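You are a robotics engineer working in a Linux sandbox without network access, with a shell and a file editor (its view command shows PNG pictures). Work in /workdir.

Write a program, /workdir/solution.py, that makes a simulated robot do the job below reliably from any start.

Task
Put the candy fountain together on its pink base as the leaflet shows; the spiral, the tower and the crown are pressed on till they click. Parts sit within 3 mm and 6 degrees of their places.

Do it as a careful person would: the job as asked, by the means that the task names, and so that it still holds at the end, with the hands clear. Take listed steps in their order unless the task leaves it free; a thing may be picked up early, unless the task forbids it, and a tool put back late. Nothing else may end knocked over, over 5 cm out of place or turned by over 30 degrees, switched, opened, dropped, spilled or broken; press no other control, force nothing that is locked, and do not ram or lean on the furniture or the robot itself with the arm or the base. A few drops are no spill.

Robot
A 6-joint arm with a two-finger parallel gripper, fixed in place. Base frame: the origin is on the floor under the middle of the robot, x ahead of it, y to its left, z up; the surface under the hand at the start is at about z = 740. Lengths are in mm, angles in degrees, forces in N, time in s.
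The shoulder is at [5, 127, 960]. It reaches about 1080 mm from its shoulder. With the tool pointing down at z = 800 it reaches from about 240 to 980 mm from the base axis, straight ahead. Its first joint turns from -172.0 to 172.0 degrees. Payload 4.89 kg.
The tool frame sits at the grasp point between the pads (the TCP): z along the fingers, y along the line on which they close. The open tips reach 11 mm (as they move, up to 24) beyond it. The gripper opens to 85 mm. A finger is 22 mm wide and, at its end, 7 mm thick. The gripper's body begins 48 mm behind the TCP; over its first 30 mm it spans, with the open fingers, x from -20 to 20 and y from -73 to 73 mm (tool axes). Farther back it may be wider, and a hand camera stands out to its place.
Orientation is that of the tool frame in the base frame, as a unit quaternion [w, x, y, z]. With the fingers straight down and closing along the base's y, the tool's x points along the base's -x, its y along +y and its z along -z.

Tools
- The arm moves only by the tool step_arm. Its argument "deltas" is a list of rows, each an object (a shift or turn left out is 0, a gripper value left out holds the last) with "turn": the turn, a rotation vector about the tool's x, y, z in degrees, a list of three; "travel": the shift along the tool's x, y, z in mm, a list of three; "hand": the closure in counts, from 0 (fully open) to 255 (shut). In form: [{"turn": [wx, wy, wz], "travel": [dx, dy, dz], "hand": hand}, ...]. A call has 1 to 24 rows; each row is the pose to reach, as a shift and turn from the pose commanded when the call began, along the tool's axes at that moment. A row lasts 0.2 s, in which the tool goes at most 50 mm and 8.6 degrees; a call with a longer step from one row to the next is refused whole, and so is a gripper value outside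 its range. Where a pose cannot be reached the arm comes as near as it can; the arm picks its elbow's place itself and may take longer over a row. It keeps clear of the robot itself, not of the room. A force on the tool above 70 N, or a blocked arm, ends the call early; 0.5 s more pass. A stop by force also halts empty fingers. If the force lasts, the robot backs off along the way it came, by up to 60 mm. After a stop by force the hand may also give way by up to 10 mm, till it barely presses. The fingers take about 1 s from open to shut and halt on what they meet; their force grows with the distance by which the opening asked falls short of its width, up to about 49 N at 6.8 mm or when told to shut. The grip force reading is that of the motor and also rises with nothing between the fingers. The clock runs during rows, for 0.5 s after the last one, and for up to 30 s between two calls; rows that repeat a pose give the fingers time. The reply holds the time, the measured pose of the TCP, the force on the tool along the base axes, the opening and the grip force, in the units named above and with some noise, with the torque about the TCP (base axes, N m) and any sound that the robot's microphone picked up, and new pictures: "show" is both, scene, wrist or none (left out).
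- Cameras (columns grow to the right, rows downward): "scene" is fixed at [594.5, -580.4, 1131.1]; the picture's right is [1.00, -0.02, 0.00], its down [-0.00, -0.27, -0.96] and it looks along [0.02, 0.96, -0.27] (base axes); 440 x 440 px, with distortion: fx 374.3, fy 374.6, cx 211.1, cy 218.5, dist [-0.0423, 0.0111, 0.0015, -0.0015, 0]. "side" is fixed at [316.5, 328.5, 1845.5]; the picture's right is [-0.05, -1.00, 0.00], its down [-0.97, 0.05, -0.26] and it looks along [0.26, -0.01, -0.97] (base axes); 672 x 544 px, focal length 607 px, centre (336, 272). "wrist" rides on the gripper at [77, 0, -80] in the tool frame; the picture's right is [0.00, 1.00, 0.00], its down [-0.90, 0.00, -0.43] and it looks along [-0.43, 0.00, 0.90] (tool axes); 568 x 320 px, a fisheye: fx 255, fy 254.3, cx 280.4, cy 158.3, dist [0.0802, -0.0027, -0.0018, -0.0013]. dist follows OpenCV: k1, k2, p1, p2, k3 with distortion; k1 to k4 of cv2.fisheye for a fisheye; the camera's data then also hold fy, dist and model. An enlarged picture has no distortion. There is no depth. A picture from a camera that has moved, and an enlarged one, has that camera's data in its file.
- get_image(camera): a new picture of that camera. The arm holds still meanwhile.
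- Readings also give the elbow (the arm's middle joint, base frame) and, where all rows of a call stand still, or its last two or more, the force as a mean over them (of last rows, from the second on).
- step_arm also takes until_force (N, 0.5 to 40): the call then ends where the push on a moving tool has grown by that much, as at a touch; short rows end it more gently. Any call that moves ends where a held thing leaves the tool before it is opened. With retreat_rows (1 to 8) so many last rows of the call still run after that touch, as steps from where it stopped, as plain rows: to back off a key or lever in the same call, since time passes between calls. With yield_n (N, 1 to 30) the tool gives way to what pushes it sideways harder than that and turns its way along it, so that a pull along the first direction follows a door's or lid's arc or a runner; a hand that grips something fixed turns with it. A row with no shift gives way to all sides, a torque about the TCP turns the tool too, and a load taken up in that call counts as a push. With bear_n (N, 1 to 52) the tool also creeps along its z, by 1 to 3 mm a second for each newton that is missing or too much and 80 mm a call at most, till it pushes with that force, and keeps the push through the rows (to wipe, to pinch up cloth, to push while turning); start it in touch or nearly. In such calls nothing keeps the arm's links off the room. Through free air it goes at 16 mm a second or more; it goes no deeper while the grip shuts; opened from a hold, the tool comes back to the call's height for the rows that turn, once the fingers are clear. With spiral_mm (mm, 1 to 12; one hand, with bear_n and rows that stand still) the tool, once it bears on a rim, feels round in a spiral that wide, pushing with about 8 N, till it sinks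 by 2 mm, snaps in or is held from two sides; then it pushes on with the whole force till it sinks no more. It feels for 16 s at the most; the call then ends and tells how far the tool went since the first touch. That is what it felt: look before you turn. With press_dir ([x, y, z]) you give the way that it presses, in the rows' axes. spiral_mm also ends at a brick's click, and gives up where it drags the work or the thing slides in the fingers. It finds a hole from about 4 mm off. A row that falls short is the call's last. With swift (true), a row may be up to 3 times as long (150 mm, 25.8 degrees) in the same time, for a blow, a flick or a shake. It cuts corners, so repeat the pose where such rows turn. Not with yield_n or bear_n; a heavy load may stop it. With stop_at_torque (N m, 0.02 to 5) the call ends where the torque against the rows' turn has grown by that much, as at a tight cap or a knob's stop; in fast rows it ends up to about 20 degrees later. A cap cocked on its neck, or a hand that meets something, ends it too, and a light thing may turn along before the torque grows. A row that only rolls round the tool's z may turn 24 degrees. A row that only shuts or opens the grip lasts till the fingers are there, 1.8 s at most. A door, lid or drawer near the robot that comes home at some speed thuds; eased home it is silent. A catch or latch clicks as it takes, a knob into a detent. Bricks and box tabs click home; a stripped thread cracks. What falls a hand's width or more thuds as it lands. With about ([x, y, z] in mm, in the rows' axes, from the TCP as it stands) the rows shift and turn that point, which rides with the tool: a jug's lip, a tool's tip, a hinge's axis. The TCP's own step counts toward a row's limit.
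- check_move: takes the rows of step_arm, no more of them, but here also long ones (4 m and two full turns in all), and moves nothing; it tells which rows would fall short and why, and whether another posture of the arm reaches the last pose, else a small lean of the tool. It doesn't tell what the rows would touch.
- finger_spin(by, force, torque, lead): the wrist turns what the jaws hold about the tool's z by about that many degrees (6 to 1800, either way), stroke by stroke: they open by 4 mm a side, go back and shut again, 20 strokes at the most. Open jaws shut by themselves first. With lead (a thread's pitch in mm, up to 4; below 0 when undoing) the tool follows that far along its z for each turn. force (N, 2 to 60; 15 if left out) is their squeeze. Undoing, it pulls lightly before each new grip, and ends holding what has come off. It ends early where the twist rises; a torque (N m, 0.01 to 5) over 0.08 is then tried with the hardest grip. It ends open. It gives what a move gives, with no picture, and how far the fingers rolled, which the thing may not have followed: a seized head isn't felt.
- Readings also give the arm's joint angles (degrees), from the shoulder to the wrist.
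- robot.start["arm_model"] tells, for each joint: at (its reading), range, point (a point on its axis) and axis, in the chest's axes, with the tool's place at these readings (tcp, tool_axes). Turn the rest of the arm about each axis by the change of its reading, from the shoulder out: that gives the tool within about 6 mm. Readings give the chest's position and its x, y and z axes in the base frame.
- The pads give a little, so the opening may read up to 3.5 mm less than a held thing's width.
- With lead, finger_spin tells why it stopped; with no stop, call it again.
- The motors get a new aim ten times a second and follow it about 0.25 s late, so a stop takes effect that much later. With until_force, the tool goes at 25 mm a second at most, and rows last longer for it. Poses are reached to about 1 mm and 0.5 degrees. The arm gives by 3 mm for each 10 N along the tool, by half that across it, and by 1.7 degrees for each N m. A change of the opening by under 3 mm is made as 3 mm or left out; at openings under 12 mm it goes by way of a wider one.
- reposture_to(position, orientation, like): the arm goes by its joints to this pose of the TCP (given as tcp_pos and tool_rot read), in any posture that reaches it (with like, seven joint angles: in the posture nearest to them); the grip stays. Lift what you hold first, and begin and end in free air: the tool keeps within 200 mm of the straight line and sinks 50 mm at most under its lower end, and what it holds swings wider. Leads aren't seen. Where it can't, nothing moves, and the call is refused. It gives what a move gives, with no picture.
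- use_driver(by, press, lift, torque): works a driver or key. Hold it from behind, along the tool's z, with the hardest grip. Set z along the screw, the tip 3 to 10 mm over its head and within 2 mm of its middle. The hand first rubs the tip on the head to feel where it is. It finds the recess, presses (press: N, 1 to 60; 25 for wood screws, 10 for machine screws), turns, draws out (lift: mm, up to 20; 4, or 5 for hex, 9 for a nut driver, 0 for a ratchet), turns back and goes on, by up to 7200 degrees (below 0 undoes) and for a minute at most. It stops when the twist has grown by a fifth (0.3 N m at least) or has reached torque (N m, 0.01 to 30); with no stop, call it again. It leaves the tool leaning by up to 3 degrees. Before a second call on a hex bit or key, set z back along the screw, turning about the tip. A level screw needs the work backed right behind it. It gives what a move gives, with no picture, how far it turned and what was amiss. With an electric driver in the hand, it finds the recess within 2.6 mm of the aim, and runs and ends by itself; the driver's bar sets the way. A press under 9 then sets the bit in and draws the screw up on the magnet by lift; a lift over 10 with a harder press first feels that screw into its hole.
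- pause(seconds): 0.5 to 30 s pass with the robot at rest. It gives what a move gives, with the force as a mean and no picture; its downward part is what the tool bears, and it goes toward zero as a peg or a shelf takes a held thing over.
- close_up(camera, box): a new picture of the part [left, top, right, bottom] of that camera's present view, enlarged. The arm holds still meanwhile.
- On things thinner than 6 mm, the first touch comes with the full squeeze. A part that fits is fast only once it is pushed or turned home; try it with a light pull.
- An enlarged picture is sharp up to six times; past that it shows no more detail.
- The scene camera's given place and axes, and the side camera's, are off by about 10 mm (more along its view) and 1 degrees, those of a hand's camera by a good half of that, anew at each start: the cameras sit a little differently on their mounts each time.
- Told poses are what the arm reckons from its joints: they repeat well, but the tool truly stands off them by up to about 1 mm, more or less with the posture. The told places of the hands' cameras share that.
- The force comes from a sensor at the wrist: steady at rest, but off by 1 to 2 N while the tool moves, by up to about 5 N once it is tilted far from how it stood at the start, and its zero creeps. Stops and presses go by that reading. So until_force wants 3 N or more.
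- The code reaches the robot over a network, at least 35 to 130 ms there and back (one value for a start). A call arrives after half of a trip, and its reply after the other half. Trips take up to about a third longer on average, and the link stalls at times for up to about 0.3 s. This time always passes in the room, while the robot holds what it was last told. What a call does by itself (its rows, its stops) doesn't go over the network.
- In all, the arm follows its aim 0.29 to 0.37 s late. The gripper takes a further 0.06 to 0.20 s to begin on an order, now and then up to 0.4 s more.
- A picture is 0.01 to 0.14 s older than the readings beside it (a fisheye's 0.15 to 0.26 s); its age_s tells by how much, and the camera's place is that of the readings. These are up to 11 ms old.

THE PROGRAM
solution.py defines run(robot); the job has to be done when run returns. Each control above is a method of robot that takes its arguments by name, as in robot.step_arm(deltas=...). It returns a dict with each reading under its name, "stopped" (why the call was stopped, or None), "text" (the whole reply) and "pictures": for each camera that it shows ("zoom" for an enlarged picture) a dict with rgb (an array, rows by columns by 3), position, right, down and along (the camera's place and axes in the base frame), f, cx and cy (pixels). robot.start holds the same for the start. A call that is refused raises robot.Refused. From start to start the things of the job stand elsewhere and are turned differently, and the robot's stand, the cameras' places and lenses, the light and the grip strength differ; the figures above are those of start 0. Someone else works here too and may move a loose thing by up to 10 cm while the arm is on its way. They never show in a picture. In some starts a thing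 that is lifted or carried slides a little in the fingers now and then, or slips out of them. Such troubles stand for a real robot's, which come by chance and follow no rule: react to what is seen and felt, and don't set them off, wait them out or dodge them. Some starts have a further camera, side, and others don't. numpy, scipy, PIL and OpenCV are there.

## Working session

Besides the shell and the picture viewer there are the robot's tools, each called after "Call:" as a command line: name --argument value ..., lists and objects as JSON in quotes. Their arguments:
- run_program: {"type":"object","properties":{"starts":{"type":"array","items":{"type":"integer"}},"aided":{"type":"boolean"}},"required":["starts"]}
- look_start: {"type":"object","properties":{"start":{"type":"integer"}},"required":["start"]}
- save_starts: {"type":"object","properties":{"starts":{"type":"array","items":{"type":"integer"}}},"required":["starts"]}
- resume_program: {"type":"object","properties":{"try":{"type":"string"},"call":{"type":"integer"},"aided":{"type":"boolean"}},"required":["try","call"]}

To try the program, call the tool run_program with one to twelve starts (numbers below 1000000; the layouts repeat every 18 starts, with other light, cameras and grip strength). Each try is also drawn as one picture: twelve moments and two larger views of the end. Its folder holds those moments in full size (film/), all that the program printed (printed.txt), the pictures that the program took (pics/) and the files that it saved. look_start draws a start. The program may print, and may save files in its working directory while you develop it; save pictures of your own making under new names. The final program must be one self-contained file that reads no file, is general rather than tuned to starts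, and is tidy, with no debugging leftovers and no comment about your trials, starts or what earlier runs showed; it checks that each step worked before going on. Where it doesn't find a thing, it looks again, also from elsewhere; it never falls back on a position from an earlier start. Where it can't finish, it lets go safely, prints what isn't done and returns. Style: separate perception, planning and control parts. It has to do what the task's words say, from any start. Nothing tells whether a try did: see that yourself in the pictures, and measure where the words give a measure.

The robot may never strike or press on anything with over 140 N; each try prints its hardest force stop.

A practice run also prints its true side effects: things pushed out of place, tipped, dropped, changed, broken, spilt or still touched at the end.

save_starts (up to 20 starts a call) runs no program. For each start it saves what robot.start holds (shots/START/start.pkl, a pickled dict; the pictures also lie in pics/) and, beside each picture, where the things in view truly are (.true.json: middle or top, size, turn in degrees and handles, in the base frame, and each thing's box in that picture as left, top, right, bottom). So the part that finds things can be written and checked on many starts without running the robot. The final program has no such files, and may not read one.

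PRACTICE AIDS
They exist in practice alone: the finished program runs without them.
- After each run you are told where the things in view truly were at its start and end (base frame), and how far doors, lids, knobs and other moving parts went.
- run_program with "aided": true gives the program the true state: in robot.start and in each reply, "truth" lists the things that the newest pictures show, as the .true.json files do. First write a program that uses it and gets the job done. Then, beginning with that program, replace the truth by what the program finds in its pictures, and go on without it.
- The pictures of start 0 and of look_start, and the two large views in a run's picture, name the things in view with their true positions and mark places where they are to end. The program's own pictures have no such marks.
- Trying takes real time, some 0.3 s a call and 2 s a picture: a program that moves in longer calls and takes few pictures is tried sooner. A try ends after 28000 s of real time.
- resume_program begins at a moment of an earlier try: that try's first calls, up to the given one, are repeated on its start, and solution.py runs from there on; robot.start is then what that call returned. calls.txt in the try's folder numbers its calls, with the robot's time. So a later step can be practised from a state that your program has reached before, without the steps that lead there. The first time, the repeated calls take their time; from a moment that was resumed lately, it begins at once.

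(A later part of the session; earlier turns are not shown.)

```bash
cd /workdir && cat src/a_head.py src/b_parts.py
```

```text
"""Puts the candy fountain together on its pink base.

The file has five sections: the parts, perception (with the hand camera), planning, control and the
job itself.  Lengths are in mm, forces in N, and angles in degrees where not said otherwise.
"""
import heapq
from collections import namedtuple
from contextlib import suppress
from copy import copy
from functools import cached_property, lru_cache
from itertools import cycle, product

import cv2
import numpy as np
from scipy import ndimage
from scipy.spatial.transform import Rotation

X, Y, UP = np.eye(3)


class Setback(Exception):
    """Something didn't go as planned; the step may be tried again."""


class Slip(Setback):
    """The part in the fingers has left them."""


def unit(v):
    v = np.asarray(v, float)
    return v / np.maximum(np.linalg.norm(v, axis=-1, keepdims=True), 1e-12)


def turn(axis, degrees):
    """The rotation matrix for a turn about an axis."""
    return Rotation.from_rotvec(unit(axis) * np.radians(degrees)).as_matrix()


def heading(degrees):
    """Level unit vectors at these angles from the x axis."""
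    angle = np.radians(np.asarray(degrees, float))
    return np.stack([np.cos(angle), np.sin(angle), np.zeros_like(angle)], axis=-1)


def azimuth(v):
    return float(np.degrees(np.arctan2(v[1], v[0])))


def angle_between(a, b):
    return float(np.degrees(np.arccos(np.clip(unit(a) @ unit(b), -1.0, 1.0))))


def rotation_between(first, second):
    """The rotation vector, in the first's axes, that takes one orientation to another."""
    return Rotation.from_matrix(first.T @ second).as_rotvec(degrees=True)


def swing(a, b):
    """The smallest rotation that takes direction a to direction b."""
    normal = np.cross(a, b)
    return turn(normal if np.linalg.norm(normal) > 1e-9 else Y, angle_between(a, b))


def level_distance(a, b):
    return float(np.hypot(a[0] - b[0], a[1] - b[1]))


def lattice(*ranges):
    """All combinations of the values in some ranges, one a row."""
    return np.stack(np.meshgrid(*ranges, indexing="ij"), axis=-1).reshape(-1, len(ranges)).astype(float)


def around(reach, step):
    """Evenly spaced values from -reach to reach."""
    count = int(np.ceil(reach / step))
    return step * np.arange(-count, count + 1)


class Frame(namedtuple("Frame", "p R")):
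    """A place and the matrix of its axes.  A part's frame is at its foot, with z toward its top."""

    def __matmul__(self, other):
        return Frame(self.points(other.p), self.R @ other.R)

    def points(self, local):
        return local @ self.R.T + self.p

    def local(self, points):
        return (points - self.p) @ self.R

    def at(self, height):
        return self.p + height * self.axis

    def shifted(self, shift):
        return Frame(self.p + shift, self.R)

    def turned(self, rotation, pivot):
        return Frame(pivot + rotation @ (self.p - pivot), rotation @ self.R)

    def spun(self, degrees):
        return Frame(self.p, self.R @ turn(UP, degrees))

    @property
    def inverse(self):
        return Frame(-self.p @ self.R, self.R.T)

    @property
    def axis(self):
        return self.R[:, 2]

    @property
    def tilt(self):
        return angle_between(self.axis, UP)


# ======================================================================================
# The parts
# ======================================================================================

def convex_outline(corners):
    """The convex hull of some points in a plane, counter-clockwise."""
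    return corners[cv2.convexHull(corners.astype(np.float32), returnPoints=False)[:, 0]]


def revolved(outline, spacing, phase):
    """Points and normals on the surface that a (radius, height) outline sweeps round the z axis."""
    points, normals = [], []
    for start, end in zip(outline, np.roll(outline, -1, axis=0)):
        count, along = int(np.ceil(np.linalg.norm(end - start) / spacing)), unit(end - start)
        for radius, height in start + (np.arange(count)[:, None] + phase) / count * (end - start):
            out = heading(37 * len(points) + np.linspace(0, 360, int(6.3 * radius / spacing) + 3, False))
            points.append(radius * out + height * UP)
            normals.append(along[1] * out - along[0] * UP)
    return np.vstack(points), np.vstack(normals)


class Shape:
    """A round part, in its own frame.

    section: its wall as (radius, height) corners, counter-clockwise.
    rings:   the circles (radius, height) that show as edges in a picture.
    flanks:  the stretches of wall whose outline shows as an edge.
    studs:   what stands out from it, as balls (x, y, z, radius).
    """
    spins = (0,)

    def __init__(self, name, colour, section, rings, flanks=(), studs=()):
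        self.name, self.colour = name, colour
        self.section = np.array(section, float)
        self.rings = np.array(rings, float).reshape(-1, 2)
        self.flanks = np.array(flanks, float).reshape(-1, 2, 2)
        self.studs = np.array(studs, float).reshape(-1, 4)
        self.envelope = self.section
        self.radius, self.height = self.section.max(axis=0)

    @property
    def size(self):
        """The radius of a ball round the part's middle that holds it."""
        return float(np.hypot(self.radius, self.height / 2))

    @property
    def balance(self):
        """The height of the part's centre of gravity."""
        (r1, h1), (r2, h2) = self.section.T, np.roll(self.section, -1, axis=0).T
        areas = r1 * h2 - r2 * h1
        return float(areas @ (2 * r1 * h1 + r1 * h2 + r2 * h1 + 2 * r2 * h2) / (4 * areas @ (r1 + r2)))

    @property
    def throat(self):
        """The height at which the part's bore is first at its narrowest."""
        return float(self.section[self.section[:, 0] < self.section[:, 0].min() + 0.3, 1].min())

    def edges(self, eye):
        """Points on the edges that the part could show to an eye, and the edges' directions."""
        facing = azimuth(eye)
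        points, directions = [], []
        for radius, height in self.rings:
            angles = facing + np.linspace(0, 360, int(np.clip(2.2 * radius, 24, 72)), endpoint=False)
            points.append(height * UP + radius * heading(angles))
            directions.append(heading(angles + 90))
        for (r1, h1), (r2, h2) in self.flanks:
            cosine = (r1 + (r2 - r1) / (h2 - h1) * (eye[2] - h1)) / max(np.hypot(*eye[:2]), 1e-6)
            count = int(max(3, abs(h2 - h1) / 2.5))
            for side in (-1, 1) if abs(cosine) < 0.97 else ():
                out = heading(facing + side * np.degrees(np.arccos(cosine)))
                run = (r2 - r1) * out + (h2 - h1) * UP
                points.append(h1 * UP + r1 * out + (np.arange(count)[:, None] + 0.5) / count * run)
                directions.append(np.tile(unit(run), (count, 1)))
        return np.vstack(points), np.vstack(directions)

    def hides(self, points, eye):
        """Which points the part hides from an eye."""
        rays = unit(eye - points)
        height, climb = points[:, 2:], np.where(np.abs(rays[:, 2:]) < 1e-6, 1e-6, rays[:, 2:])
        a, b, c = ((u * v)[:, :2].sum(axis=1, keepdims=True)
                   for u, v in ((rays, rays), (points, rays), (points, points)))
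        (r1, h1), (r2, h2) = self.section.T, np.roll(self.section, -1, axis=0).T
        flat = np.abs(h2 - h1) < 1e-6
        reach = (h1[flat] - height) / climb
        radius = np.sqrt(np.maximum(a * reach ** 2 + 2 * b * reach + c, 0.0))
        hidden = ((reach > 0.8) & ((radius - r1[flat]) * (radius - r2[flat]) < 0)).any(axis=1)
        r1, h1, r2, h2 = r1[~flat], h1[~flat], r2[~flat], h2[~flat]
        slope = (r2 - r1) / (h2 - h1)
        wall, growth = r1 + slope * (height - h1), slope * climb
        a, b, c = a - growth ** 2, b - wall * growth, c - wall ** 2
        a = np.where(np.abs(a) < 1e-9, 1e-9, a)
        square = b * b - a * c
        for sign in (-1.0, 1.0):
            reach = (-b + sign * np.sqrt(np.maximum(square, 0.0))) / a
            met = height + reach * climb
            hidden |= ((square > 1e-4) & (reach > 0.8) & ((met - h1) * (met - h2) < 0)).any(axis=1)
        return hidden

    @cached_property
    def skin(self):
        """Points spread over the part's surface, and the normals there."""
        return revolved(self.section, self.size / 6, 0.5)

    @cached_property
    def bulk(self):
        """Points on the part's convex hull."""
        return revolved(convex_outline(self.envelope), 16.0, 0.0)[0]

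    @cached_property
    def rests(self):
        """The ways in which the part can rest on a top, as poses with its middle over the origin."""
        corners = convex_outline(np.vstack([self.envelope, self.envelope * [-1, 1]]))
        tilts = []
        for start, end in zip(corners, np.roll(corners, -1, axis=0)):
            along, length = unit(end - start), np.linalg.norm(end - start)
            if along[1] >= 0 and length > 6 and -3 < ([0, self.balance] - start) @ along < length + 3:
                tilts.append(abs(azimuth(along)))
        return [self.tipped(tilt) for tilt in sorted(tilts)]

    def tipped(self, tilt):
        """The pose in which the part touches a top when tilted toward x, with its middle over the origin."""
        rotation = turn(Y, tilt)
        lift = (self.envelope @ [rotation[0, 2], -rotation[2, 2]]).max()
        return Frame(lift * UP - rotation[0, 2] * self.height / 2 * X, rotation)

    def distance(self, points):
        """How far points are from the part; below 0 inside it."""
        flat = np.column_stack([np.hypot(points[:, 0], points[:, 1]), points[:, 2]])[:, None] - self.envelope
        runs = np.roll(self.envelope, -1, axis=0) - self.envelope
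        shares = np.clip((flat * runs).sum(axis=2) / (runs ** 2).sum(axis=1), 0.0, 1.0)
        gap = np.linalg.norm(flat - shares[..., None] * runs, axis=2).min(axis=1)
        spanned = (flat[..., 1] > 0) != (flat[..., 1] > runs[:, 1])
        crossed = spanned & ((flat[..., 1] * runs[:, 0] - flat[..., 0] * runs[:, 1]) * runs[:, 1] > 0)
        to_studs = np.linalg.norm(points[:, None] - self.studs[:, :3], axis=2) - self.studs[:, 3]
        return np.column_stack([np.where(crossed.sum(axis=1) % 2 == 1, -gap, gap), to_studs]).min(axis=1)


class Auger(Shape):
    """A round core with a right-handed flight that starts on its x axis."""
    spins = tuple(range(0, 360, 30))

    def __init__(self, name, colour, section, rings, flanks, radius, pitch, turns, start):
        super().__init__(name, colour, section, rings, flanks)
        self.radius, self.pitch, self.turns, self.start = radius, pitch, turns, start
        top = start + pitch * turns + 1.0
        self.envelope = np.vstack([[(0, 0), (radius, 0), (radius, top)], self.section[self.section[:, 1] > top]])

    def edges(self, eye):
        points, directions = super().edges(eye)
        angles = np.arange(6, 360 * self.turns, 12)
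        rim = self.radius * heading(angles) + (self.start + self.pitch * angles / 360)[:, None] * UP
        run = unit(self.radius * heading(angles + 90) + self.pitch / (2 * np.pi) * UP)
        return np.vstack([points, rim]), np.vstack([directions, run])

    def hides(self, points, eye):
        path = points[:, None] + np.arange(1.0, 100.0, 1.5)[:, None] * unit(eye - points)[:, None]
        angle = np.unwrap(np.arctan2(path[..., 1], path[..., 0]), axis=1) / (2 * np.pi)
        rise = (path[..., 2] - self.start) / self.pitch
        within = (np.hypot(path[..., 0], path[..., 1]) < self.radius - 0.2) & (rise > 0) & (rise < self.turns)
        crossed = np.diff(np.floor(rise - angle), axis=1) != 0
        return super().hides(points, eye) | (crossed & within[:, 1:]).any(axis=1)


def tier_shape(name, radius, bore, height):
    """A dome under a short collar."""
    neck, shoulder = bore + 3.12, height - 10.4
    sweep = np.radians([0, 15, 30, 45, 60, 75, 90])
    dome = np.column_stack([neck + (radius - neck) * np.cos(sweep) ** 1.25, 0.3 + (shoulder - 0.3) * np.sin(sweep)])
    sleeve = [(neck, height), (bore, height), (bore + 0.15, height - 11.15)]
    section = [*dome, *sleeve, (bore + 2, height - 14), (neck, height - 14), (neck, height - 12), *dome[-3::-1] - [1.5, 0]]
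    return Shape(name, "metal", section, [dome[0], dome[-1], *sleeve])


KNOB = (68.0, 0.0, 20.0, 15.0)      # on the base's side
PIN_CIRCLE = 27.5                   # the basin has three pins on its floor
PINS = [(*PIN_CIRCLE * heading(angle)[:2], height, 2.5) for angle in (0, 120, 240) for height in range(4, 17, 2)]

BASE = Shape("base", "pale",
             [(0, 0), (60, 0), (66, 8), (67, 20), (65.5, 32), (61, 51.5), (56.8, 53), (56.8, 57.2), (52.6, 57.2),
              (50.4, 54), (50.4, 52.5), (4, 52.5), (4, 92), (2.6, 95), (0, 95)],
             [(56.8, 57.2), (52.6, 57.2), (2.6, 95)], [[(4, 53), (4, 92)]], [KNOB])
BASIN = Shape("basin", "metal",
              [(4.7, 0), (50, 0), (50, 4), (66, 10), (76, 18), (79.4, 24), (79.4, 36.1), (76.7, 36.1), (76.7, 24),
               (74, 20), (65, 12), (50, 7), (45, 3), (10.4, 3), (10.4, 16.1), (4.75, 16.1)],
              [(79.4, 36.1), (76.7, 36.1), (4.75, 16.1)], studs=PINS)
SEAL = Shape("seal", "red",
             [(5.5, 0), (10, 0), (10, 9), (5.5, 9), (4.5, 7.8), (4.5, 1.2)],
             [(10, 9), (10, 0), (4.5, 7.8)], [[(10, 0), (10, 9)]])
SPIRAL = Auger("spiral", "pale",
               [(0, 0), (7.5, 0), (7.5, 18), (4.5, 22), (4.5, 89), (3.5, 93), (3.5, 108.5), (2, 111.5), (0, 111.5)],
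               [(7.5, 0), (2, 111.5)], [[(7.5, 0), (7.5, 18)], [(4.5, 22), (4.5, 89)], [(3.5, 93), (3.5, 108.5)]],
               radius=12.0, pitch=19.6, turns=4.5, start=1.5)
TOWER = Shape("tower", "pale",
              [(15.4, 0), (24, 0), (25, 1.4), (25, 50.2), (22, 52.5), (22, 75.9), (19, 77.5), (19, 99.8), (16, 101.5),
               (16, 126.9), (15.2, 127.8), (13.4, 127.8), (13.4, 3)],
              [(15.4, 0), (25, 1.4), (25, 50.2), (22, 75.9), (19, 99.8), (16, 126.9), (13.4, 127.8)],
              [[(25, 2), (25, 50)], [(22, 53), (22, 75)], [(19, 78), (19, 99)], [(16, 102), (16, 126)]])
LARGE = tier_shape("large tier", 59.1, 22.38, 32.2)
MEDIUM = tier_shape("medium tier", 48.25, 19.42, 29.0)
SMALL = tier_shape("small tier", 37.3, 16.46, 26.0)
GUIDE = Shape("guide", "black",
              [(4, 0), (11, 0), (13, 2), (13, 7), (16, 7), (16, 16), (4, 16)],
              [(16, 16), (16, 7), (4, 16), (9.9, 16)], [[(16, 7), (16, 16)]])
CROWN = Shape("crown", "metal",
              [(17.5, 0), (19.5, 0), (19.5, 20), (27, 30), (27, 31.3), (25.6, 31.3), (18, 20.9), (10.9, 20.9),
               (10.9, 19), (16.5, 19), (16.5, 2)],
              [(27, 31.3), (25.6, 31.3), (10.9, 20.9), (18, 20.9)])
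PEG = Shape("drying peg", None, [(0, 0), (43, 0), (43, 12), (4, 12), (4, 26), (0, 26)], ())
PEG_TOP = 12.0
SEAL.rests = SEAL.rests[:2]     # it is the same either way up


def tip_reach(opening):
    """How far the fingertips reach beyond the TCP at an opening."""
    return float(np.interp(opening, [15, 21, 31, 41, 52.4, 68.3, 85.3], [24.5, 24.3, 23.8, 22.8, 20.8, 17.1, 11.2]))


def finger_boxes(opening):
    """The fingers and their links as boxes (lowest and highest corner) in the tool's frame."""
    gap, tip = opening / 2.0, tip_reach(opening)
    right = np.array([((-11, gap, tip - 38), (11, gap + 7.5, tip)),
                      ((-8, gap + 7, tip - 38), (8, gap + 13, tip - 3)),
                      ((-14, gap, tip - 50), (14, gap + 20, tip - 36)),
                      ((-20, min(gap, 13), tip - 60), (20, gap + 31, tip - 42)),
                      ((-20, 0, -78), (20, 60 + 0.15 * opening, -48))], float)
    return np.vstack([right, np.sort(right * [1, -1, 1], axis=1)])


# A hold: the width gripped, the heights between which the part has that width, how far down the fingertips
# go, the play on each side of the open fingers, the opening asked (0 is the hardest grip), and how far the
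# middle of the grip is off the part's axis.
Hold = namedtuple("Hold", "width band low play ask aside", defaults=(7.0, 0.0, 0.0))
# A press with the fingertips: their opening, the height on the part where they touch, and their offset.
Press = namedtuple("Press", "opening height offset", defaults=(0.0,))
# A step of the leaflet.  seat: the height of the part's foot over the table once it is home.  host: the part
# that centres it.  The fit gets tight so far over the seat (tight); the part is lowered to deepest, and may be
# let go from let_go on.  The first hold is the one for putting it on, with the hand pitched by steepest at most.
# It is pushed with so many N while it is held.
Step = namedtuple("Step", "shape seat host tight let_go holds press clicks push steepest deepest",
                  defaults=(None, False, 0.0, 0, -2.5))


def tier_holds(tier, width, low):
    """By the collar, and by the rim for a tier that lies upside down."""
    by_rim = [Hold(4.0, (0, 6), -13.0, 4.5, aside=side * (tier.radius - 2.0)) for side in (-1, 1)]
    return [Hold(width, (tier.height - 10.4, tier.height), low, 6.0), *by_rim]


STEPS = (
    Step(BASIN, 52.0, BASE, 42.0, 3.0, [Hold(20.8, (3, 16), 4.2, 2.8)]),
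    Step(SEAL, 68.0, BASE, 26.0, 25.5, [Hold(20, (0, 9), -8, 6.0, 16.0)], Press(11, 9), deepest=21.0),
    Step(SPIRAL, 77.0, BASE, 17.0, 6.0,
         [Hold(7, (93, 108.5), 94.5, 10.0), *(Hold(24, (low, low + 22), low, 5.0) for low in (15, 40, 65))],
         Press(0, 111.5, 3.5), True, 24.0, 45),
    Step(TOWER, 55.0, BASIN, 14.0, 5.0,
         [Hold(32, (102, 127), 107), Hold(50, (1, 50), 26), Hold(44, (52, 76), 53), Hold(38, (77, 100), 78)],
         Press(22, 128), True, 26.0),
    Step(LARGE, 84.6, BASIN, 26.0, 14.0, tier_holds(LARGE, 51, 23.8)),
    Step(MEDIUM, 114.2, BASIN, 25.0, 10.0, tier_holds(MEDIUM, 45, 20)),
    Step(SMALL, 141.0, BASIN, 29.0, 10.0, tier_holds(SMALL, 39, 17)),
    Step(GUIDE, 175.6, BASIN, 9.0, 4.0, [Hold(32, (7, 16), 8.5), Hold(32, (7, 16), 0)], Press(14, 16)),
    Step(CROWN, 174.0, BASIN, 16.0, 7.0, [Hold(54, (30, 31.3), 19), Hold(39, (0, 20), 0)], Press(14, 20.9), True),
)
```

```bash
cd /workdir && cat src/f_planning.py
```

```text
# ======================================================================================
# Planning: ways through the room, and poses for looking, gripping and setting down
# ======================================================================================

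COMFORT = 25.0      # the gap that free moves try to keep from things
GRID = 25.0         # the spacing of the poses on a route
LIFT = 40.0         # how far a part is lifted off the table
INLAND = 200.0      # how far from the table's edges a load is best kept
MOST_SLANT = 63.0   # how far from straight down the hand may point at a grasp
TOPPLE = 64.0       # a tier that is let go at this tilt falls upright
Load = namedtuple("Load", "shape grip width")               # grip: the part's frame in the tool's
Grasp = namedtuple("Grasp", "tool hold regrasps lift")      # regrasps: how often it has to be set down again
Clearance = namedtuple("Clearance", "ease gap low")         # to the arm's limits, to things and to the table


class Room:
    """What the arm has to keep clear of: the table, blocks for walls and clutter, and the parts."""

    def __init__(self):
        self.table, self.top, self.blocks, self.parts = TABLE_HEIGHT, None, [], {}

    def brink(self, points):
        """By how much points are nearer to the table's edges than a load should be."""
        return np.maximum(self.top.distance(points) + INLAND, 0.0)

    def beneath(self, shape, pose):
        """The parts that a load could fall on."""
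        return {other for other, place in self.parts.items()
                if level_distance(pose.at(shape.height / 2), place.at(other.height / 2)) < shape.radius + other.radius}

    def hazard(self, load, tool, goal):
        """How bad it would be if a load fell on its way to a goal: near the table's edges, or on other parts."""
        pose = tool @ load.grip
        needless = self.beneath(load.shape, pose) - self.beneath(load.shape, goal @ load.grip)
        return self.brink(pose.at(load.shape.height / 2)[None])[0] / 40.0 + 3.0 * bool(needless)

    def without(self, *shapes):
        return {shape: pose for shape, pose in self.parts.items() if shape not in shapes}

    def clearance(self, tool, opening, load=None, apart=()):
        """How free the arm, the hand and its load stand at a pose; some parts may be left out of account."""
        posture = posture_for(tool)
        balls = np.vstack([placed_hand(tool, opening, load), arm_balls(posture)])
        gaps = [(block.distance(balls[:, :3]) - balls[:, 3]).min() for block in self.blocks]
        gaps += [gap_to(shape, pose, balls) for shape, pose in self.without(*apart).items()]
        return Clearance(posture.ease, min(gaps, default=np.inf), (balls[:, 2] - balls[:, 3]).min() - self.table)


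def placed_hand(tool, opening, load=None):
    """The hand and its load as balls in the base frame."""
    balls = hand_balls(round(opening))
    if load:
        balls = np.vstack([balls, np.pad(load.grip.points(load.shape.bulk), ((0, 0), (0, 1)))])
    return np.column_stack([tool.points(balls[:, :3]), balls[:, 3]])


def gap_to(shape, pose, balls):
    """The least room between some balls and a part."""
    near = balls[np.linalg.norm(balls[:, :3] - pose.at(shape.height / 2), axis=1) - balls[:, 3] < shape.size + 70]
    return (shape.distance(pose.local(near[:, :3])) - near[:, 3]).min(initial=np.inf)


def cheapest_path(first, last, neighbours, toll, greed):
    """A best-first search on a grid; it may give up.  A node's toll is worked out once the search comes to it."""
    frontier, parents = [(0.0, 0.0, first, first, True)], {}

    def push(node, parent, cost, paid):
        heapq.heappush(frontier, (cost + greed * np.abs(np.subtract(node, last)).sum(), cost, node, parent, paid))

    while frontier and last not in parents and len(parents) < 4000:
        _, cost, node, parent, paid = heapq.heappop(frontier)
        if node in parents:
            continue
        if paid:
            parents[node] = parent
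            for other in neighbours(node):
                push(other, node, cost + 1, False)
        elif np.isfinite(toll(node)):
            push(node, parent, cost + toll(node), True)
    if last not in parents:
        return None
    path = [last]
    while path[-1] != first:
        path.append(parents[path[-1]])
    return path[::-1]


def route(room, start, goal, opening, load=None):
    """Poses that lead clear of everything to a goal.  A node is a stage of the straight way, and a detour."""
    angles = np.array([posture_for(end).angles for end in (start, goal)])
    climb = round((goal.p[2] - start.p[2]) / GRID)
    way = goal.p - start.p - climb * GRID * UP
    stages = int(max(np.linalg.norm(way) / GRID, np.abs(angles[1] - angles[0]).max() / 10.0)) + 1
    last = (stages, 0, 0, climb)
    ends = [room.clearance(end, opening, load) for end in (start, goal)]
    least = np.minimum(np.min(ends, axis=0) - 1.0, (0.0, 6.0, 20.0))
    cruise = LIFT - 10.0 if load else 140.0
    sidesteps = [(0, 0, 0), *map(tuple, np.vstack([np.eye(3), -np.eye(3)]).astype(int).tolist())]

    def frame(node):
        share = node[0] / stages
        return Frame(start.p + share * way + GRID * np.array(node[1:]),
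                     orientation_for(angles[0] + share * (angles[1] - angles[0])))

    @lru_cache(maxsize=None)
    def toll(node):
        free = room.clearance(frame(node), opening, load)
        if (np.array(free) < least).any():
            return np.inf
        if node[:3] in ((0, 0, 0), (stages, 0, 0)):
            return (min(COMFORT, max(ends[node[0] > 0].gap, 2.0)) / max(free.gap, 2.0)) ** 4
        hazard = room.hazard(load, frame(node), goal) if load else 0.0
        return (COMFORT / max(free.gap, 2.0)) ** 4 + max(cruise - free.low, 0.0) / 15.0 + hazard

    def neighbours(node):
        stage, x, y, z = node
        return [(stage + on, x + dx, y + dy, z + dz) for on in (0, 1) for dx, dy, dz in sidesteps
                if stage + on <= stages]

    for greed in (2, 10, 100):
        if path := cheapest_path((0, 0, 0, 0), last, neighbours, toll, greed):
            return [frame(node) for node in path[1:-1]] + [goal]
    raise Setback("there is no free way for the arm")


def staging(room, start, goal, opening, load):
    """The free pose nearest to a goal on the level way to it, so that a load is only raised at the last."""
    for share in np.linspace(1.0, 0.0, 40):
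        frame = Frame(start.p + share * (goal.p - start.p) * [1, 1, 0], goal.R)
        free = room.clearance(frame, opening, load)
        if free.ease > 3 and free.gap > 1.5 * COMFORT and free.low > 20:
            return frame
    return start


def viewpoint(room, camera, target, distance, elevation, yaw, opening):
    """A free pose from which the camera looks at a point about as asked; yaw counts from the robot's outward."""
    changes = lattice([0, 50, 100, 170, 250], range(-40, 21, 10), range(-90, 91, 15))
    others = {shape: pose for shape, pose in room.parts.items() if level_distance(pose.p, target) > shape.size}
    for farther, higher, further_round in changes[np.argsort(np.abs(changes) @ [0.2, 1.0, 0.35], kind="stable")]:
        tilt = elevation + higher - 90 + angle_between(camera.axis, UP)
        axes = tool_down(azimuth(outward(target)) + yaw + further_round) @ turn(Y, tilt)
        eye = target - (distance + farther) * axes @ camera.axis
        tool = Frame(eye - axes @ camera.p, axes)
        if elevation + higher < 25 or posture_for(tool).ease < 8:
            continue
        free, sight = room.clearance(tool, opening), np.linspace(eye, target + 5 * UP, 30)
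        if (free.gap > 1.2 * COMFORT and free.low > 60
                and all(shape.distance(pose.local(sight)).min() > 8 for shape, pose in others.items())):
            return tool
    raise Setback("a place can't be looked at from anywhere")


def hand_on(pose, hold, spin, pitch, inset, floor):
    """The tool's pose for a hold on a part.  At pitch 0 the hand comes along the part's axis, from its top.

    The fingertips are shifted by an inset, in the tool's axes, and kept over the floor that the part rests on.
    """
    lean = abs(np.sin(np.radians(pitch)))
    axes = pose.R @ tool_down(spin) @ turn(Y, pitch)
    across = unit(axes[:, 2] - (axes[:, 2] @ pose.axis) * pose.axis)
    tips = pose.at(hold.low + 11 * lean) + min(10.0, 25 * lean) * across + axes @ (inset + hold.aside * Y)
    lowest = tips[2] - np.abs(axes[2, :2]) @ [11, hold.width / 2 + hold.play + 7.5]
    return Frame(tips + max(floor + 1.5 - lowest, 0.0) * UP - tip_reach(hold.width) * axes[:, 2], axes)


def contact_length(pose, hold, tool):
    """Along how much of a hold's band the pads would lie."""
    line = tool.local(pose.p + np.linspace(*hold.band, 20)[:, None] * pose.axis)
    depth = tip_reach(hold.width) - line[:, 2]
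    return float(np.mean((np.abs(line[:, 0]) < 10.5) & (depth > 0.5) & (depth < 36)) * np.ptp(hold.band))


def approach_to(tool):
    """The pose from which the hand goes straight in to a grasp, and to which it draws back."""
    return Frame(tool.at(-55.0 - 30.0 * np.hypot(*tool.axis[:2])), tool.R)


def grasps_on(step, pose, table, tight):
    """The grasps on a part that the arm can take.  In a tight spot the hand opens less and leans more."""
    threaded = pose.tilt < 20 and pose.p[2] > table + 5
    floor = max(pose.points(step.shape.bulk)[:, 2].min(), table)
    if pose.tilt > 20:
        pose = Frame(pose.p, turn(UP, azimuth(pose.axis)) @ turn(Y, pose.tilt))
    pitches = [pitch for pitch in range(-135, 136, 15) if abs(abs(pitch) - pose.tilt) <= MOST_SLANT]
    insets = (0 * X, -7 * X, 7 * X, -6 * UP) if tight else (0 * X,)
    for usual, pitch, spin, inset in product(step.holds, pitches, range(0, 360, 10), insets):
        regrasps = 0 if usual is step.holds[0] and abs(pitch) <= step.steepest else 1 if abs(pitch) <= 45 else 2
        for hold in (usual, usual._replace(play=2.2)) if tight else (usual,):
            tool = hand_on(pose, hold, spin, pitch, inset, floor)
            if (180 - tool.tilt < MOST_SLANT and abs(tool.R[2, 1]) < (0.78 if tight else 0.4) and posture_for(tool).ease > 0
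                    and contact_length(pose, hold, tool) >= min(2.5 if tight else 4.0, 0.6 * np.ptp(hold.band))):
                yield Grasp(tool, hold, regrasps, LIFT * (UP if threaded else tool.axis / tool.axis[2]))


def merit_of(grasp, room, shape, pose, tight):
    """How good a grasp is, for the room round the hand, the pads' contact and the arm's ease; None if it is unfit."""
    tool, hold = grasp.tool, grasp.hold
    opening = hold.width + 2 * hold.play
    own_gap = gap_to(shape, pose, placed_hand(Frame(tool.at(-3.0), tool.R), opening))
    if own_gap < 0.4 or gap_to(shape, pose, placed_hand(tool, hold.width + 3)) < -0.3:
        return None
    ease = gap = np.inf
    for frame in (tool, approach_to(tool), tool.shifted(grasp.lift)):
        free = room.clearance(frame, opening, apart=[shape])
        if free.ease < 0 or free.gap < (-1.0 if tight else 4.0) or free.low < 0.5:
            return None
        ease, gap = min(ease, free.ease), min(gap, free.gap)
    return (2 * min(gap, 20) + 8 * min(own_gap, gap, 4) + min(ease, 12) + min(contact_length(pose, hold, tool), 10)
            - 0.1 * abs(posture_for(tool).angles[3]) - 0.5 * (180 - tool.tilt) - 60 * abs(tool.R[2, 1]))


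def best_grasp(room, step, pose, most_regrasps=2, tight=False, failed=()):
    """The best of the grasps that leave the fewest regrasps, or None.  One that has failed twice is left out."""
    grasps = list(grasps_on(step, pose, room.table, tight))
    for regrasps in range(most_regrasps + 1):
        options = []
        for grasp in (grasp for grasp in grasps if grasp.regrasps == regrasps):
            merit = merit_of(grasp, room, step.shape, pose, tight)
            failures = sum(np.linalg.norm(rotation_between(grasp.tool.R, other.R)) < 14 for other in failed)
            if merit is not None and failures < 2:
                options.append((merit - 15 * failures, grasp))
        if options:
            return max(options, key=lambda option: option[0])[1]
    return None


def plan_grasp(room, step, pose, failed):
    """How to take a part where it is: with room to spare if that can be, else close by what is next to it."""
    snug = copy(room)
    snug.blocks = [block.cut_back(pose.points(step.shape.bulk)) for block in room.blocks]
    grasp = best_grasp(room, step, pose, failed=failed) or best_grasp(snug, step, pose, tight=True, failed=failed)
    if not grasp:
        raise Setback("the fingers can't get at it")
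    return grasp


def carried_along(grasp, old, new):
    """A grasp, corrected for a resting part's newly measured pose."""
    middle = np.mean(grasp.hold.band)
    yaw = azimuth(new.axis) - azimuth(old.axis) if 20 < old.tilt < 160 else 0.0
    tool = grasp.tool.turned(turn(UP, yaw), old.at(middle)).shifted(new.at(middle) - old.at(middle))
    return grasp._replace(tool=tool)


def release_for(load):
    """How a load is let go on the table, and how it then rests: upright if the grip allows, else on its side."""
    shape, upright = load.shape, load.shape.rests[0]
    if angle_between(load.grip.axis, -UP) < 52:
        return upright, upright
    side = min(shape.rests, key=lambda pose: abs(pose.tilt - 90))
    release, rest = (side, side) if abs(side.tilt - 90) < 20 else (shape.tipped(TOPPLE), upright)
    return release.spun(-azimuth(load.grip.R[2])), rest


def plan_set_down(room, places, step, tool, opening, load):
    """The pose in which to let a load go on the table close by, so that it is easier to take."""
    release, rest = release_for(load)
    radii = np.linalg.norm((places - ARM_AXIS)[:, :2], axis=1)
    costs = np.linalg.norm((places - (tool @ load.grip).at(step.shape.height / 2))[:, :2], axis=1)
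    costs += 3 * np.maximum(np.abs(radii - 600) - 170, 0) + 3 * room.brink(places)
    for place in places[np.argsort(costs)[:250]] * [1, 1, 0] + room.table * UP:
        options = []
        for yaw in range(0, 360, 20):
            site = Frame(place, turn(UP, yaw))
            goal = site @ release @ load.grip.inverse
            poses = goal, approach_to(goal), goal.shifted(LIFT * UP)
            if min(posture_for(each).ease for each in poses) > 3:
                if min(room.clearance(each, opening + 16, load).gap for each in poses) > 1.2 * COMFORT:
                    options.append((np.abs(posture_for(goal).angles - posture_for(tool).angles) @ [0, 2, 2, 1], site))
        for _, site in sorted(options, key=lambda option: option[0])[:6]:
            if best_grasp(room, step, site @ rest, 1 if rest.tilt else 0):
                return site @ release
    raise Setback(f"there is no place to set the {step.shape.name} down")


def best_turn(room, goal, axis_point, rise, tool, opening, apart):
    """A pose of the tool turned round an upright axis till it is free, also higher up, and easy to come to."""
    options = []
    for yaw in range(0, 360, 15):
        turned = goal.turned(turn(UP, yaw), axis_point)
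        ease, gap, _ = np.min([room.clearance(turned.shifted(lift * UP), opening, apart=apart)
                               for lift in (0, rise)], axis=0)
        angles = posture_for(turned).angles
        if ease > 0 and gap > 4:
            effort = abs(angles[3] - posture_for(tool).angles[3]) + abs(angles[3]) + abs(angles[2] - 90)
            options.append((effort - 8 * min(gap, 30) - 4 * min(ease, 15), turned))
    if not options:
        raise Setback("there is no room for the hand over the fountain")
    return min(options, key=lambda option: option[0])[1]
```

```bash
cd /workdir && cat src/g_control.py && cat src/e_kinematics.py
```

```text
# ======================================================================================
# Control
# ======================================================================================

TOUCH = 4.0     # the force that counts as a touch
NUDGE = 8.0     # the force under which a chamfer leads a part in
GIVE = 0.35     # how far the arm gives for each N
WIDE = 85.0     # the widest opening


class Arm:
    """The robot's arm, gripper and hand camera."""

    def __init__(self, robot):
        self.robot = robot
        self.mount = np.zeros(6)
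        self.clicks = 0
        self.note(robot.start)
        self.lens = robot.get_image(camera="wrist")["pictures"]["wrist"]
        axes = np.column_stack([self.lens[k] for k in ("right", "down", "along")])
        self.camera = self.tool.inverse @ Frame(np.asarray(self.lens["position"], float), axes)

    def note(self, reply):
        w, x, y, z = reply["tool_rot"]
        self.tool = Frame(np.array(reply["tcp_pos"], float), Rotation.from_quat([x, y, z, w]).as_matrix())
        self.opening = float(reply["opening"])
        self.force = np.array(reply["wrist_force"], float)
        heard = [line for line in reply["text"].splitlines() if line.startswith("heard")]
        self.clicks += any("snap" in line or "click" in line for line in heard)

    def send(self, rows, **options):
        """Runs some rows.  Tells whether they ended early, which only rows that feel their way may do."""
        try:
            reply = self.robot.step_arm(deltas=rows, **options)
        except self.robot.Refused as refusal:
            raise Setback(f"a move was refused: {refusal}") from refusal
        self.note(reply)
        if "left the tool" in (reply["stopped"] or ""):
            raise Slip("it slipped out of the fingers")
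        if reply["stopped"] and not options:
            raise Setback(reply["stopped"])
        if "out of reach" in reply["text"]:
            raise Setback("the arm fell short of a pose")
        return bool(reply["stopped"])

    def row(self, frame):
        return {"travel": self.tool.local(frame.p).tolist(), "turn": rotation_between(self.tool.R, frame.R).tolist()}

    def follow(self, legs, **options):
        """Goes along straight legs, each a pose and the mm a row to it, and comes to rest."""
        path = [self.tool]
        for goal, stride in legs:
            path += steps_between(path[-1], goal, stride)
        path = path[1:] + path[-1:]
        return any(self.send([self.row(frame) for frame in path[k:k + 24]], **options)
                   for k in range(0, len(path), 24))

    def go(self, frames, stride):
        self.follow([(frame, stride) for frame in frames])

    def feel(self, legs, force=TOUCH):
        """Goes along legs till the tool touches something.  Tells whether it did."""
        return self.follow(legs, until_force=force)

    def bear_down(self, force, **options):
        self.send([{}] * 10, bear_n=force, press_dir=(-self.tool.R[2]).tolist(), **options)

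    def relax(self, unloaded):
        """Eases off till the upward force is about what it was with the tool unloaded."""
        for _ in range(3):
            if self.force[2] - unloaded > 3.5:
                self.send([{"travel": (GIVE * (self.force[2] - unloaded) * self.tool.R[2]).tolist()}] * 2)

    def set_opening(self, width):
        self.send([{"hand": int(round(np.clip(255 * (1 - width / WIDE), 0, 255)))}])

    def wide_view(self):
        return View(self.robot.get_image(camera="wrist")["pictures"]["wrist"], self.mount, self.tool, self.opening)

    def view_of(self, centre, radius):
        """A picture of a ball in space, enlarged as far as that fits."""
        sight = self.tool.local(centre) - self.camera.p
        first = unit(np.cross(sight, Y))
        rim = heading(np.arange(0, 360, 30))[:, :2] @ np.array([first, np.cross(unit(sight), first)])
        uv = pixels((sight + radius * rim) @ self.camera.R, self.lens)
        size = np.array(self.lens["rgb"].shape[1::-1])
        side = max(np.ptp(uv, axis=0).max(), 56.0)
        if side > 1.15 * size.min():
            return self.wide_view()
        side = int(min(side, size.min()))
        left, top = np.clip((uv.min(axis=0) + uv.max(axis=0) - side) / 2, 0, size - side).astype(int).tolist()
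        reply = self.robot.close_up(camera="wrist", box=[left, top, left + side, top + side])
        return View(reply["pictures"]["zoom"], self.mount, self.tool, self.opening)


def steps_between(start, end, stride):
    """The poses on the straight line from one pose to another, at most a stride and a row's turn apart."""
    twist = rotation_between(start.R, end.R)
    count = int(np.ceil(max(np.linalg.norm(end.p - start.p) / stride, np.linalg.norm(twist) / 6.5, 1e-3)))
    return [Frame(start.p + share * (end.p - start.p),
                  start.R @ Rotation.from_rotvec(share * twist, degrees=True).as_matrix())
            for share in np.arange(1, count + 1) / count]


class Worker:
    """The arm in its room: it travels, looks, and takes up and lets go of parts."""

    def __init__(self, robot):
        self.arm, self.room, self.load = Arm(robot), Room(), None

    @property
    def held(self):
        """The pose of the part in the fingers."""
        return self.arm.tool @ self.load.grip

    def travel(self, goal):
        self.arm.go(route(self.room, self.arm.tool, goal, self.arm.opening, self.load), 14.0 if self.load else 40.0)

    def face(self, target, distance, elevation=65.0, yaw=0.0):
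        """Points the camera at a place, with the fingers out of its way."""
        self.travel(viewpoint(self.room, self.arm.camera, target, distance, elevation, yaw, WIDE))
        if self.arm.opening < WIDE - 3:
            self.arm.set_opening(WIDE)

    def view_of_part(self, shape, pose, margin=8.0):
        return self.arm.view_of(pose.at(shape.height / 2), shape.size + margin)

    def grip(self, shape, grasp):
        """From about the approach pose, goes in round a part, shuts the fingers on it and lifts it."""
        arm, tool, hold, back = self.arm, grasp.tool, grasp.hold, approach_to(grasp.tool)
        if np.linalg.norm(rotation_between(arm.tool.R, tool.R)) < 0.7:
            tool = Frame(tool.at(tip_reach(hold.width)) - tip_reach(hold.width) * arm.tool.axis, arm.tool.R)
        if arm.feel([(Frame(back.at(10.0), tool.R), 5.0), (Frame(tool.at(-16.0), tool.R), 5.0), (tool, 2.5)]):
            if np.linalg.norm(arm.tool.p - tool.p) > 3.5:
                arm.go([back], 10.0)
                raise Setback("the fingers met something on their way to it")
        for _ in range(2):
            with suppress(Slip):        # a soft part that springs back between the pads is told as lost
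                arm.set_opening(hold.ask)
        if not -4.5 < arm.opening - hold.width < 2.5:
            arm.set_opening(hold.width + 2 * hold.play)
            arm.go([back], 10.0)
            raise Setback("the fingers didn't close on it")
        grip = arm.tool.inverse @ self.room.parts.pop(shape)
        self.load = Load(shape, grip.shifted(-(grip.at(np.mean(hold.band))[1] + hold.aside) * Y), arm.opening)
        arm.go([arm.tool.shifted(grasp.lift)], 10.0)

    def check_grip(self):
        """Looks how the load sits in the fingers now.  Tells whether it shows there."""
        shape, grip, width = self.load
        if self.arm.opening < width - 3.5:
            return False
        fit = fit_held(self.view_of_part(shape, self.held), shape, grip, self.room.parts)
        if fit.match > LIKELY:
            self.load = Load(shape, self.arm.tool.inverse @ fit.pose, width)
        return fit.match > LIKELY

    def still_holds(self):
        """Whether the load shows in the fingers just where it was."""
        before = self.held.p
        return self.check_grip() and np.linalg.norm(self.held.p - before) < 4.0

    def let_go(self, play):
        self.room.parts[self.load.shape] = self.held
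        self.load = None
        self.arm.set_opening(self.arm.opening + 2 * play)

    def set_down(self, step, places):
        """Puts the load down on a free part of the table.  It touches sooner if it has slid in the fingers."""
        arm, shape = self.arm, step.shape
        planned = plan_set_down(self.room, places, step, arm.tool, arm.opening, self.load)
        self.travel(planned.shifted(25.0 * UP) @ self.load.grip.inverse)
        doubt = 6.0 if self.check_grip() else 25.0
        if arm.opening < self.load.width - 3.5:
            raise Slip("it is gone from the fingers")
        goal = Frame(planned.p, swing(self.held.axis, planned.axis) @ self.held.R) @ self.load.grip.inverse
        goal = goal.shifted(max(-self.room.clearance(goal, arm.opening).low, 0.0) * UP)     # the fingers may touch first
        arm.feel([(goal.shifted(10.0 * UP), 4.0), (goal.shifted(-doubt / 2 * UP), 1.5)])
        if arm.tool.p[2] > goal.p[2] + doubt:
            self.room.blocks.append(block_round(planned.at(shape.height / 2), 20.0))
            arm.go([goal.shifted(LIFT * UP)], 10.0)
            raise Setback("something is in its way on the table")
        self.let_go(7.0)
        arm.go([approach_to(arm.tool)], 10.0)


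# ======================================================================================
# Planning: the arm's postures and the room that it needs
# ======================================================================================

ARM_AXIS = np.array([60.0, 0.0, 960.0])     # where the first joint's axis meets the shoulder's
UPPER_ARM, FOREARM, SIDE_STEP, WRIST_STEP, HAND_LENGTH = 425.0, 392.0, 134.0, 100.0, 242.0
LONGEST_REACH = 810.0                       # shoulder to wrist, with the elbow still a little bent
Posture = namedtuple("Posture", "angles ease elbow wrist_1 wrist_2 wrist_3")


def outward(point):
    """The level direction from the robot to a point."""
    return unit((point - ARM_AXIS) * [1, 1, 0])


def tool_down(yaw):
    """Fingers straight down, with the camera looking toward this heading."""
    return np.column_stack([-heading(yaw), heading(yaw + 90), -UP])


def posture_for(tool):
    """How the arm stands for a pose of the tool.

    The angles are the first joint's, the wrist's pitch in the arm's plane and the last two joints'.
    ease is the least that is left to any limit, in mm or degrees: below 0 the pose is not to be used.
    """
    wrist_3 = tool.at(-HAND_LENGTH)
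    span = max(level_distance(wrist_3, ARM_AXIS), SIDE_STEP)
    waist = azimuth(wrist_3 - ARM_AXIS) - np.degrees(np.arcsin(SIDE_STEP / span))
    ahead, left = heading([waist, waist + 90])
    pitch = np.degrees(np.arctan2(-tool.axis @ ahead, -tool.axis[2]))
    hinge = np.cos(np.radians(pitch)) * ahead - np.sin(np.radians(pitch)) * UP
    bend = angle_between(tool.axis, left)
    roll = np.degrees(np.arctan2(tool.R[:, 1] @ hinge, -tool.R[:, 0] @ hinge))
    wrist_2 = wrist_3 - WRIST_STEP * hinge
    wrist_1 = wrist_2 - SIDE_STEP * left
    out, rise = (wrist_1 - ARM_AXIS) @ ahead, (wrist_1 - ARM_AXIS)[2]
    reach = np.hypot(out, rise)
    spread = np.arccos(np.clip((reach ** 2 + UPPER_ARM ** 2 - FOREARM ** 2) / (2 * reach * UPPER_ARM), -1, 1))
    slope = np.arctan2(rise, out) + spread
    elbow = ARM_AXIS + UPPER_ARM * (np.cos(slope) * ahead + np.sin(slope) * UP)
    off_body = UPPER_ARM * np.cos(slope) + np.interp(abs(waist), [30, 65], [210, 80])
    ease = min(LONGEST_REACH - reach, reach - 200, out - 100, off_body, 165 - abs(waist), pitch + 105, 55 - pitch,
               62 - abs(bend - 90), 170 - abs(roll))
    return Posture(np.array([waist, pitch, bend, roll]), ease, elbow, wrist_1, wrist_2, wrist_3)


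def orientation_for(angles):
    """The tool's axes at a posture's angles."""
    waist, pitch, bend, roll = angles
    return turn(UP, waist) @ turn(Y, pitch) @ turn(X, 90 - bend) @ tool_down(-roll)


@lru_cache(maxsize=None)
def hand_balls(opening):
    """The hand and its camera as balls (x, y, z, radius) in the tool's frame."""
    balls = [(0, 0, -115, 42), (0, 0, -145, 42), (0, 0, -175, 44), (0, 0, -205, 46), (83, 0, -92, 23),
             (58, 0, -104, 18), (-45, 0, -93, 22), (-45, 0, -113, 22)]
    for low, high in finger_boxes(opening):
        corners = lattice(*(np.linspace(a, b, int(np.ceil((b - a) / 14)) + 1) for a, b in zip(low, high)))
        balls += [(*corner, 0.0) for corner in corners]
    return np.array(balls, float)


def arm_balls(posture):
    """The arm's links as balls in the base frame."""
    elbow, wrist_1, wrist_2, wrist_3 = posture[2:]
    left = (wrist_2 - wrist_1) / SIDE_STEP
    links = [(wrist_3, wrist_2, 54, 3), (wrist_2 - 45 * left, wrist_1, 58, 3), (wrist_1, elbow, 48, 8),
             (elbow, elbow + 140 * left, 72, 3)]
    return np.vstack([np.linspace([*a, radius], [*b, radius], count) for a, b, radius, count in links])
```

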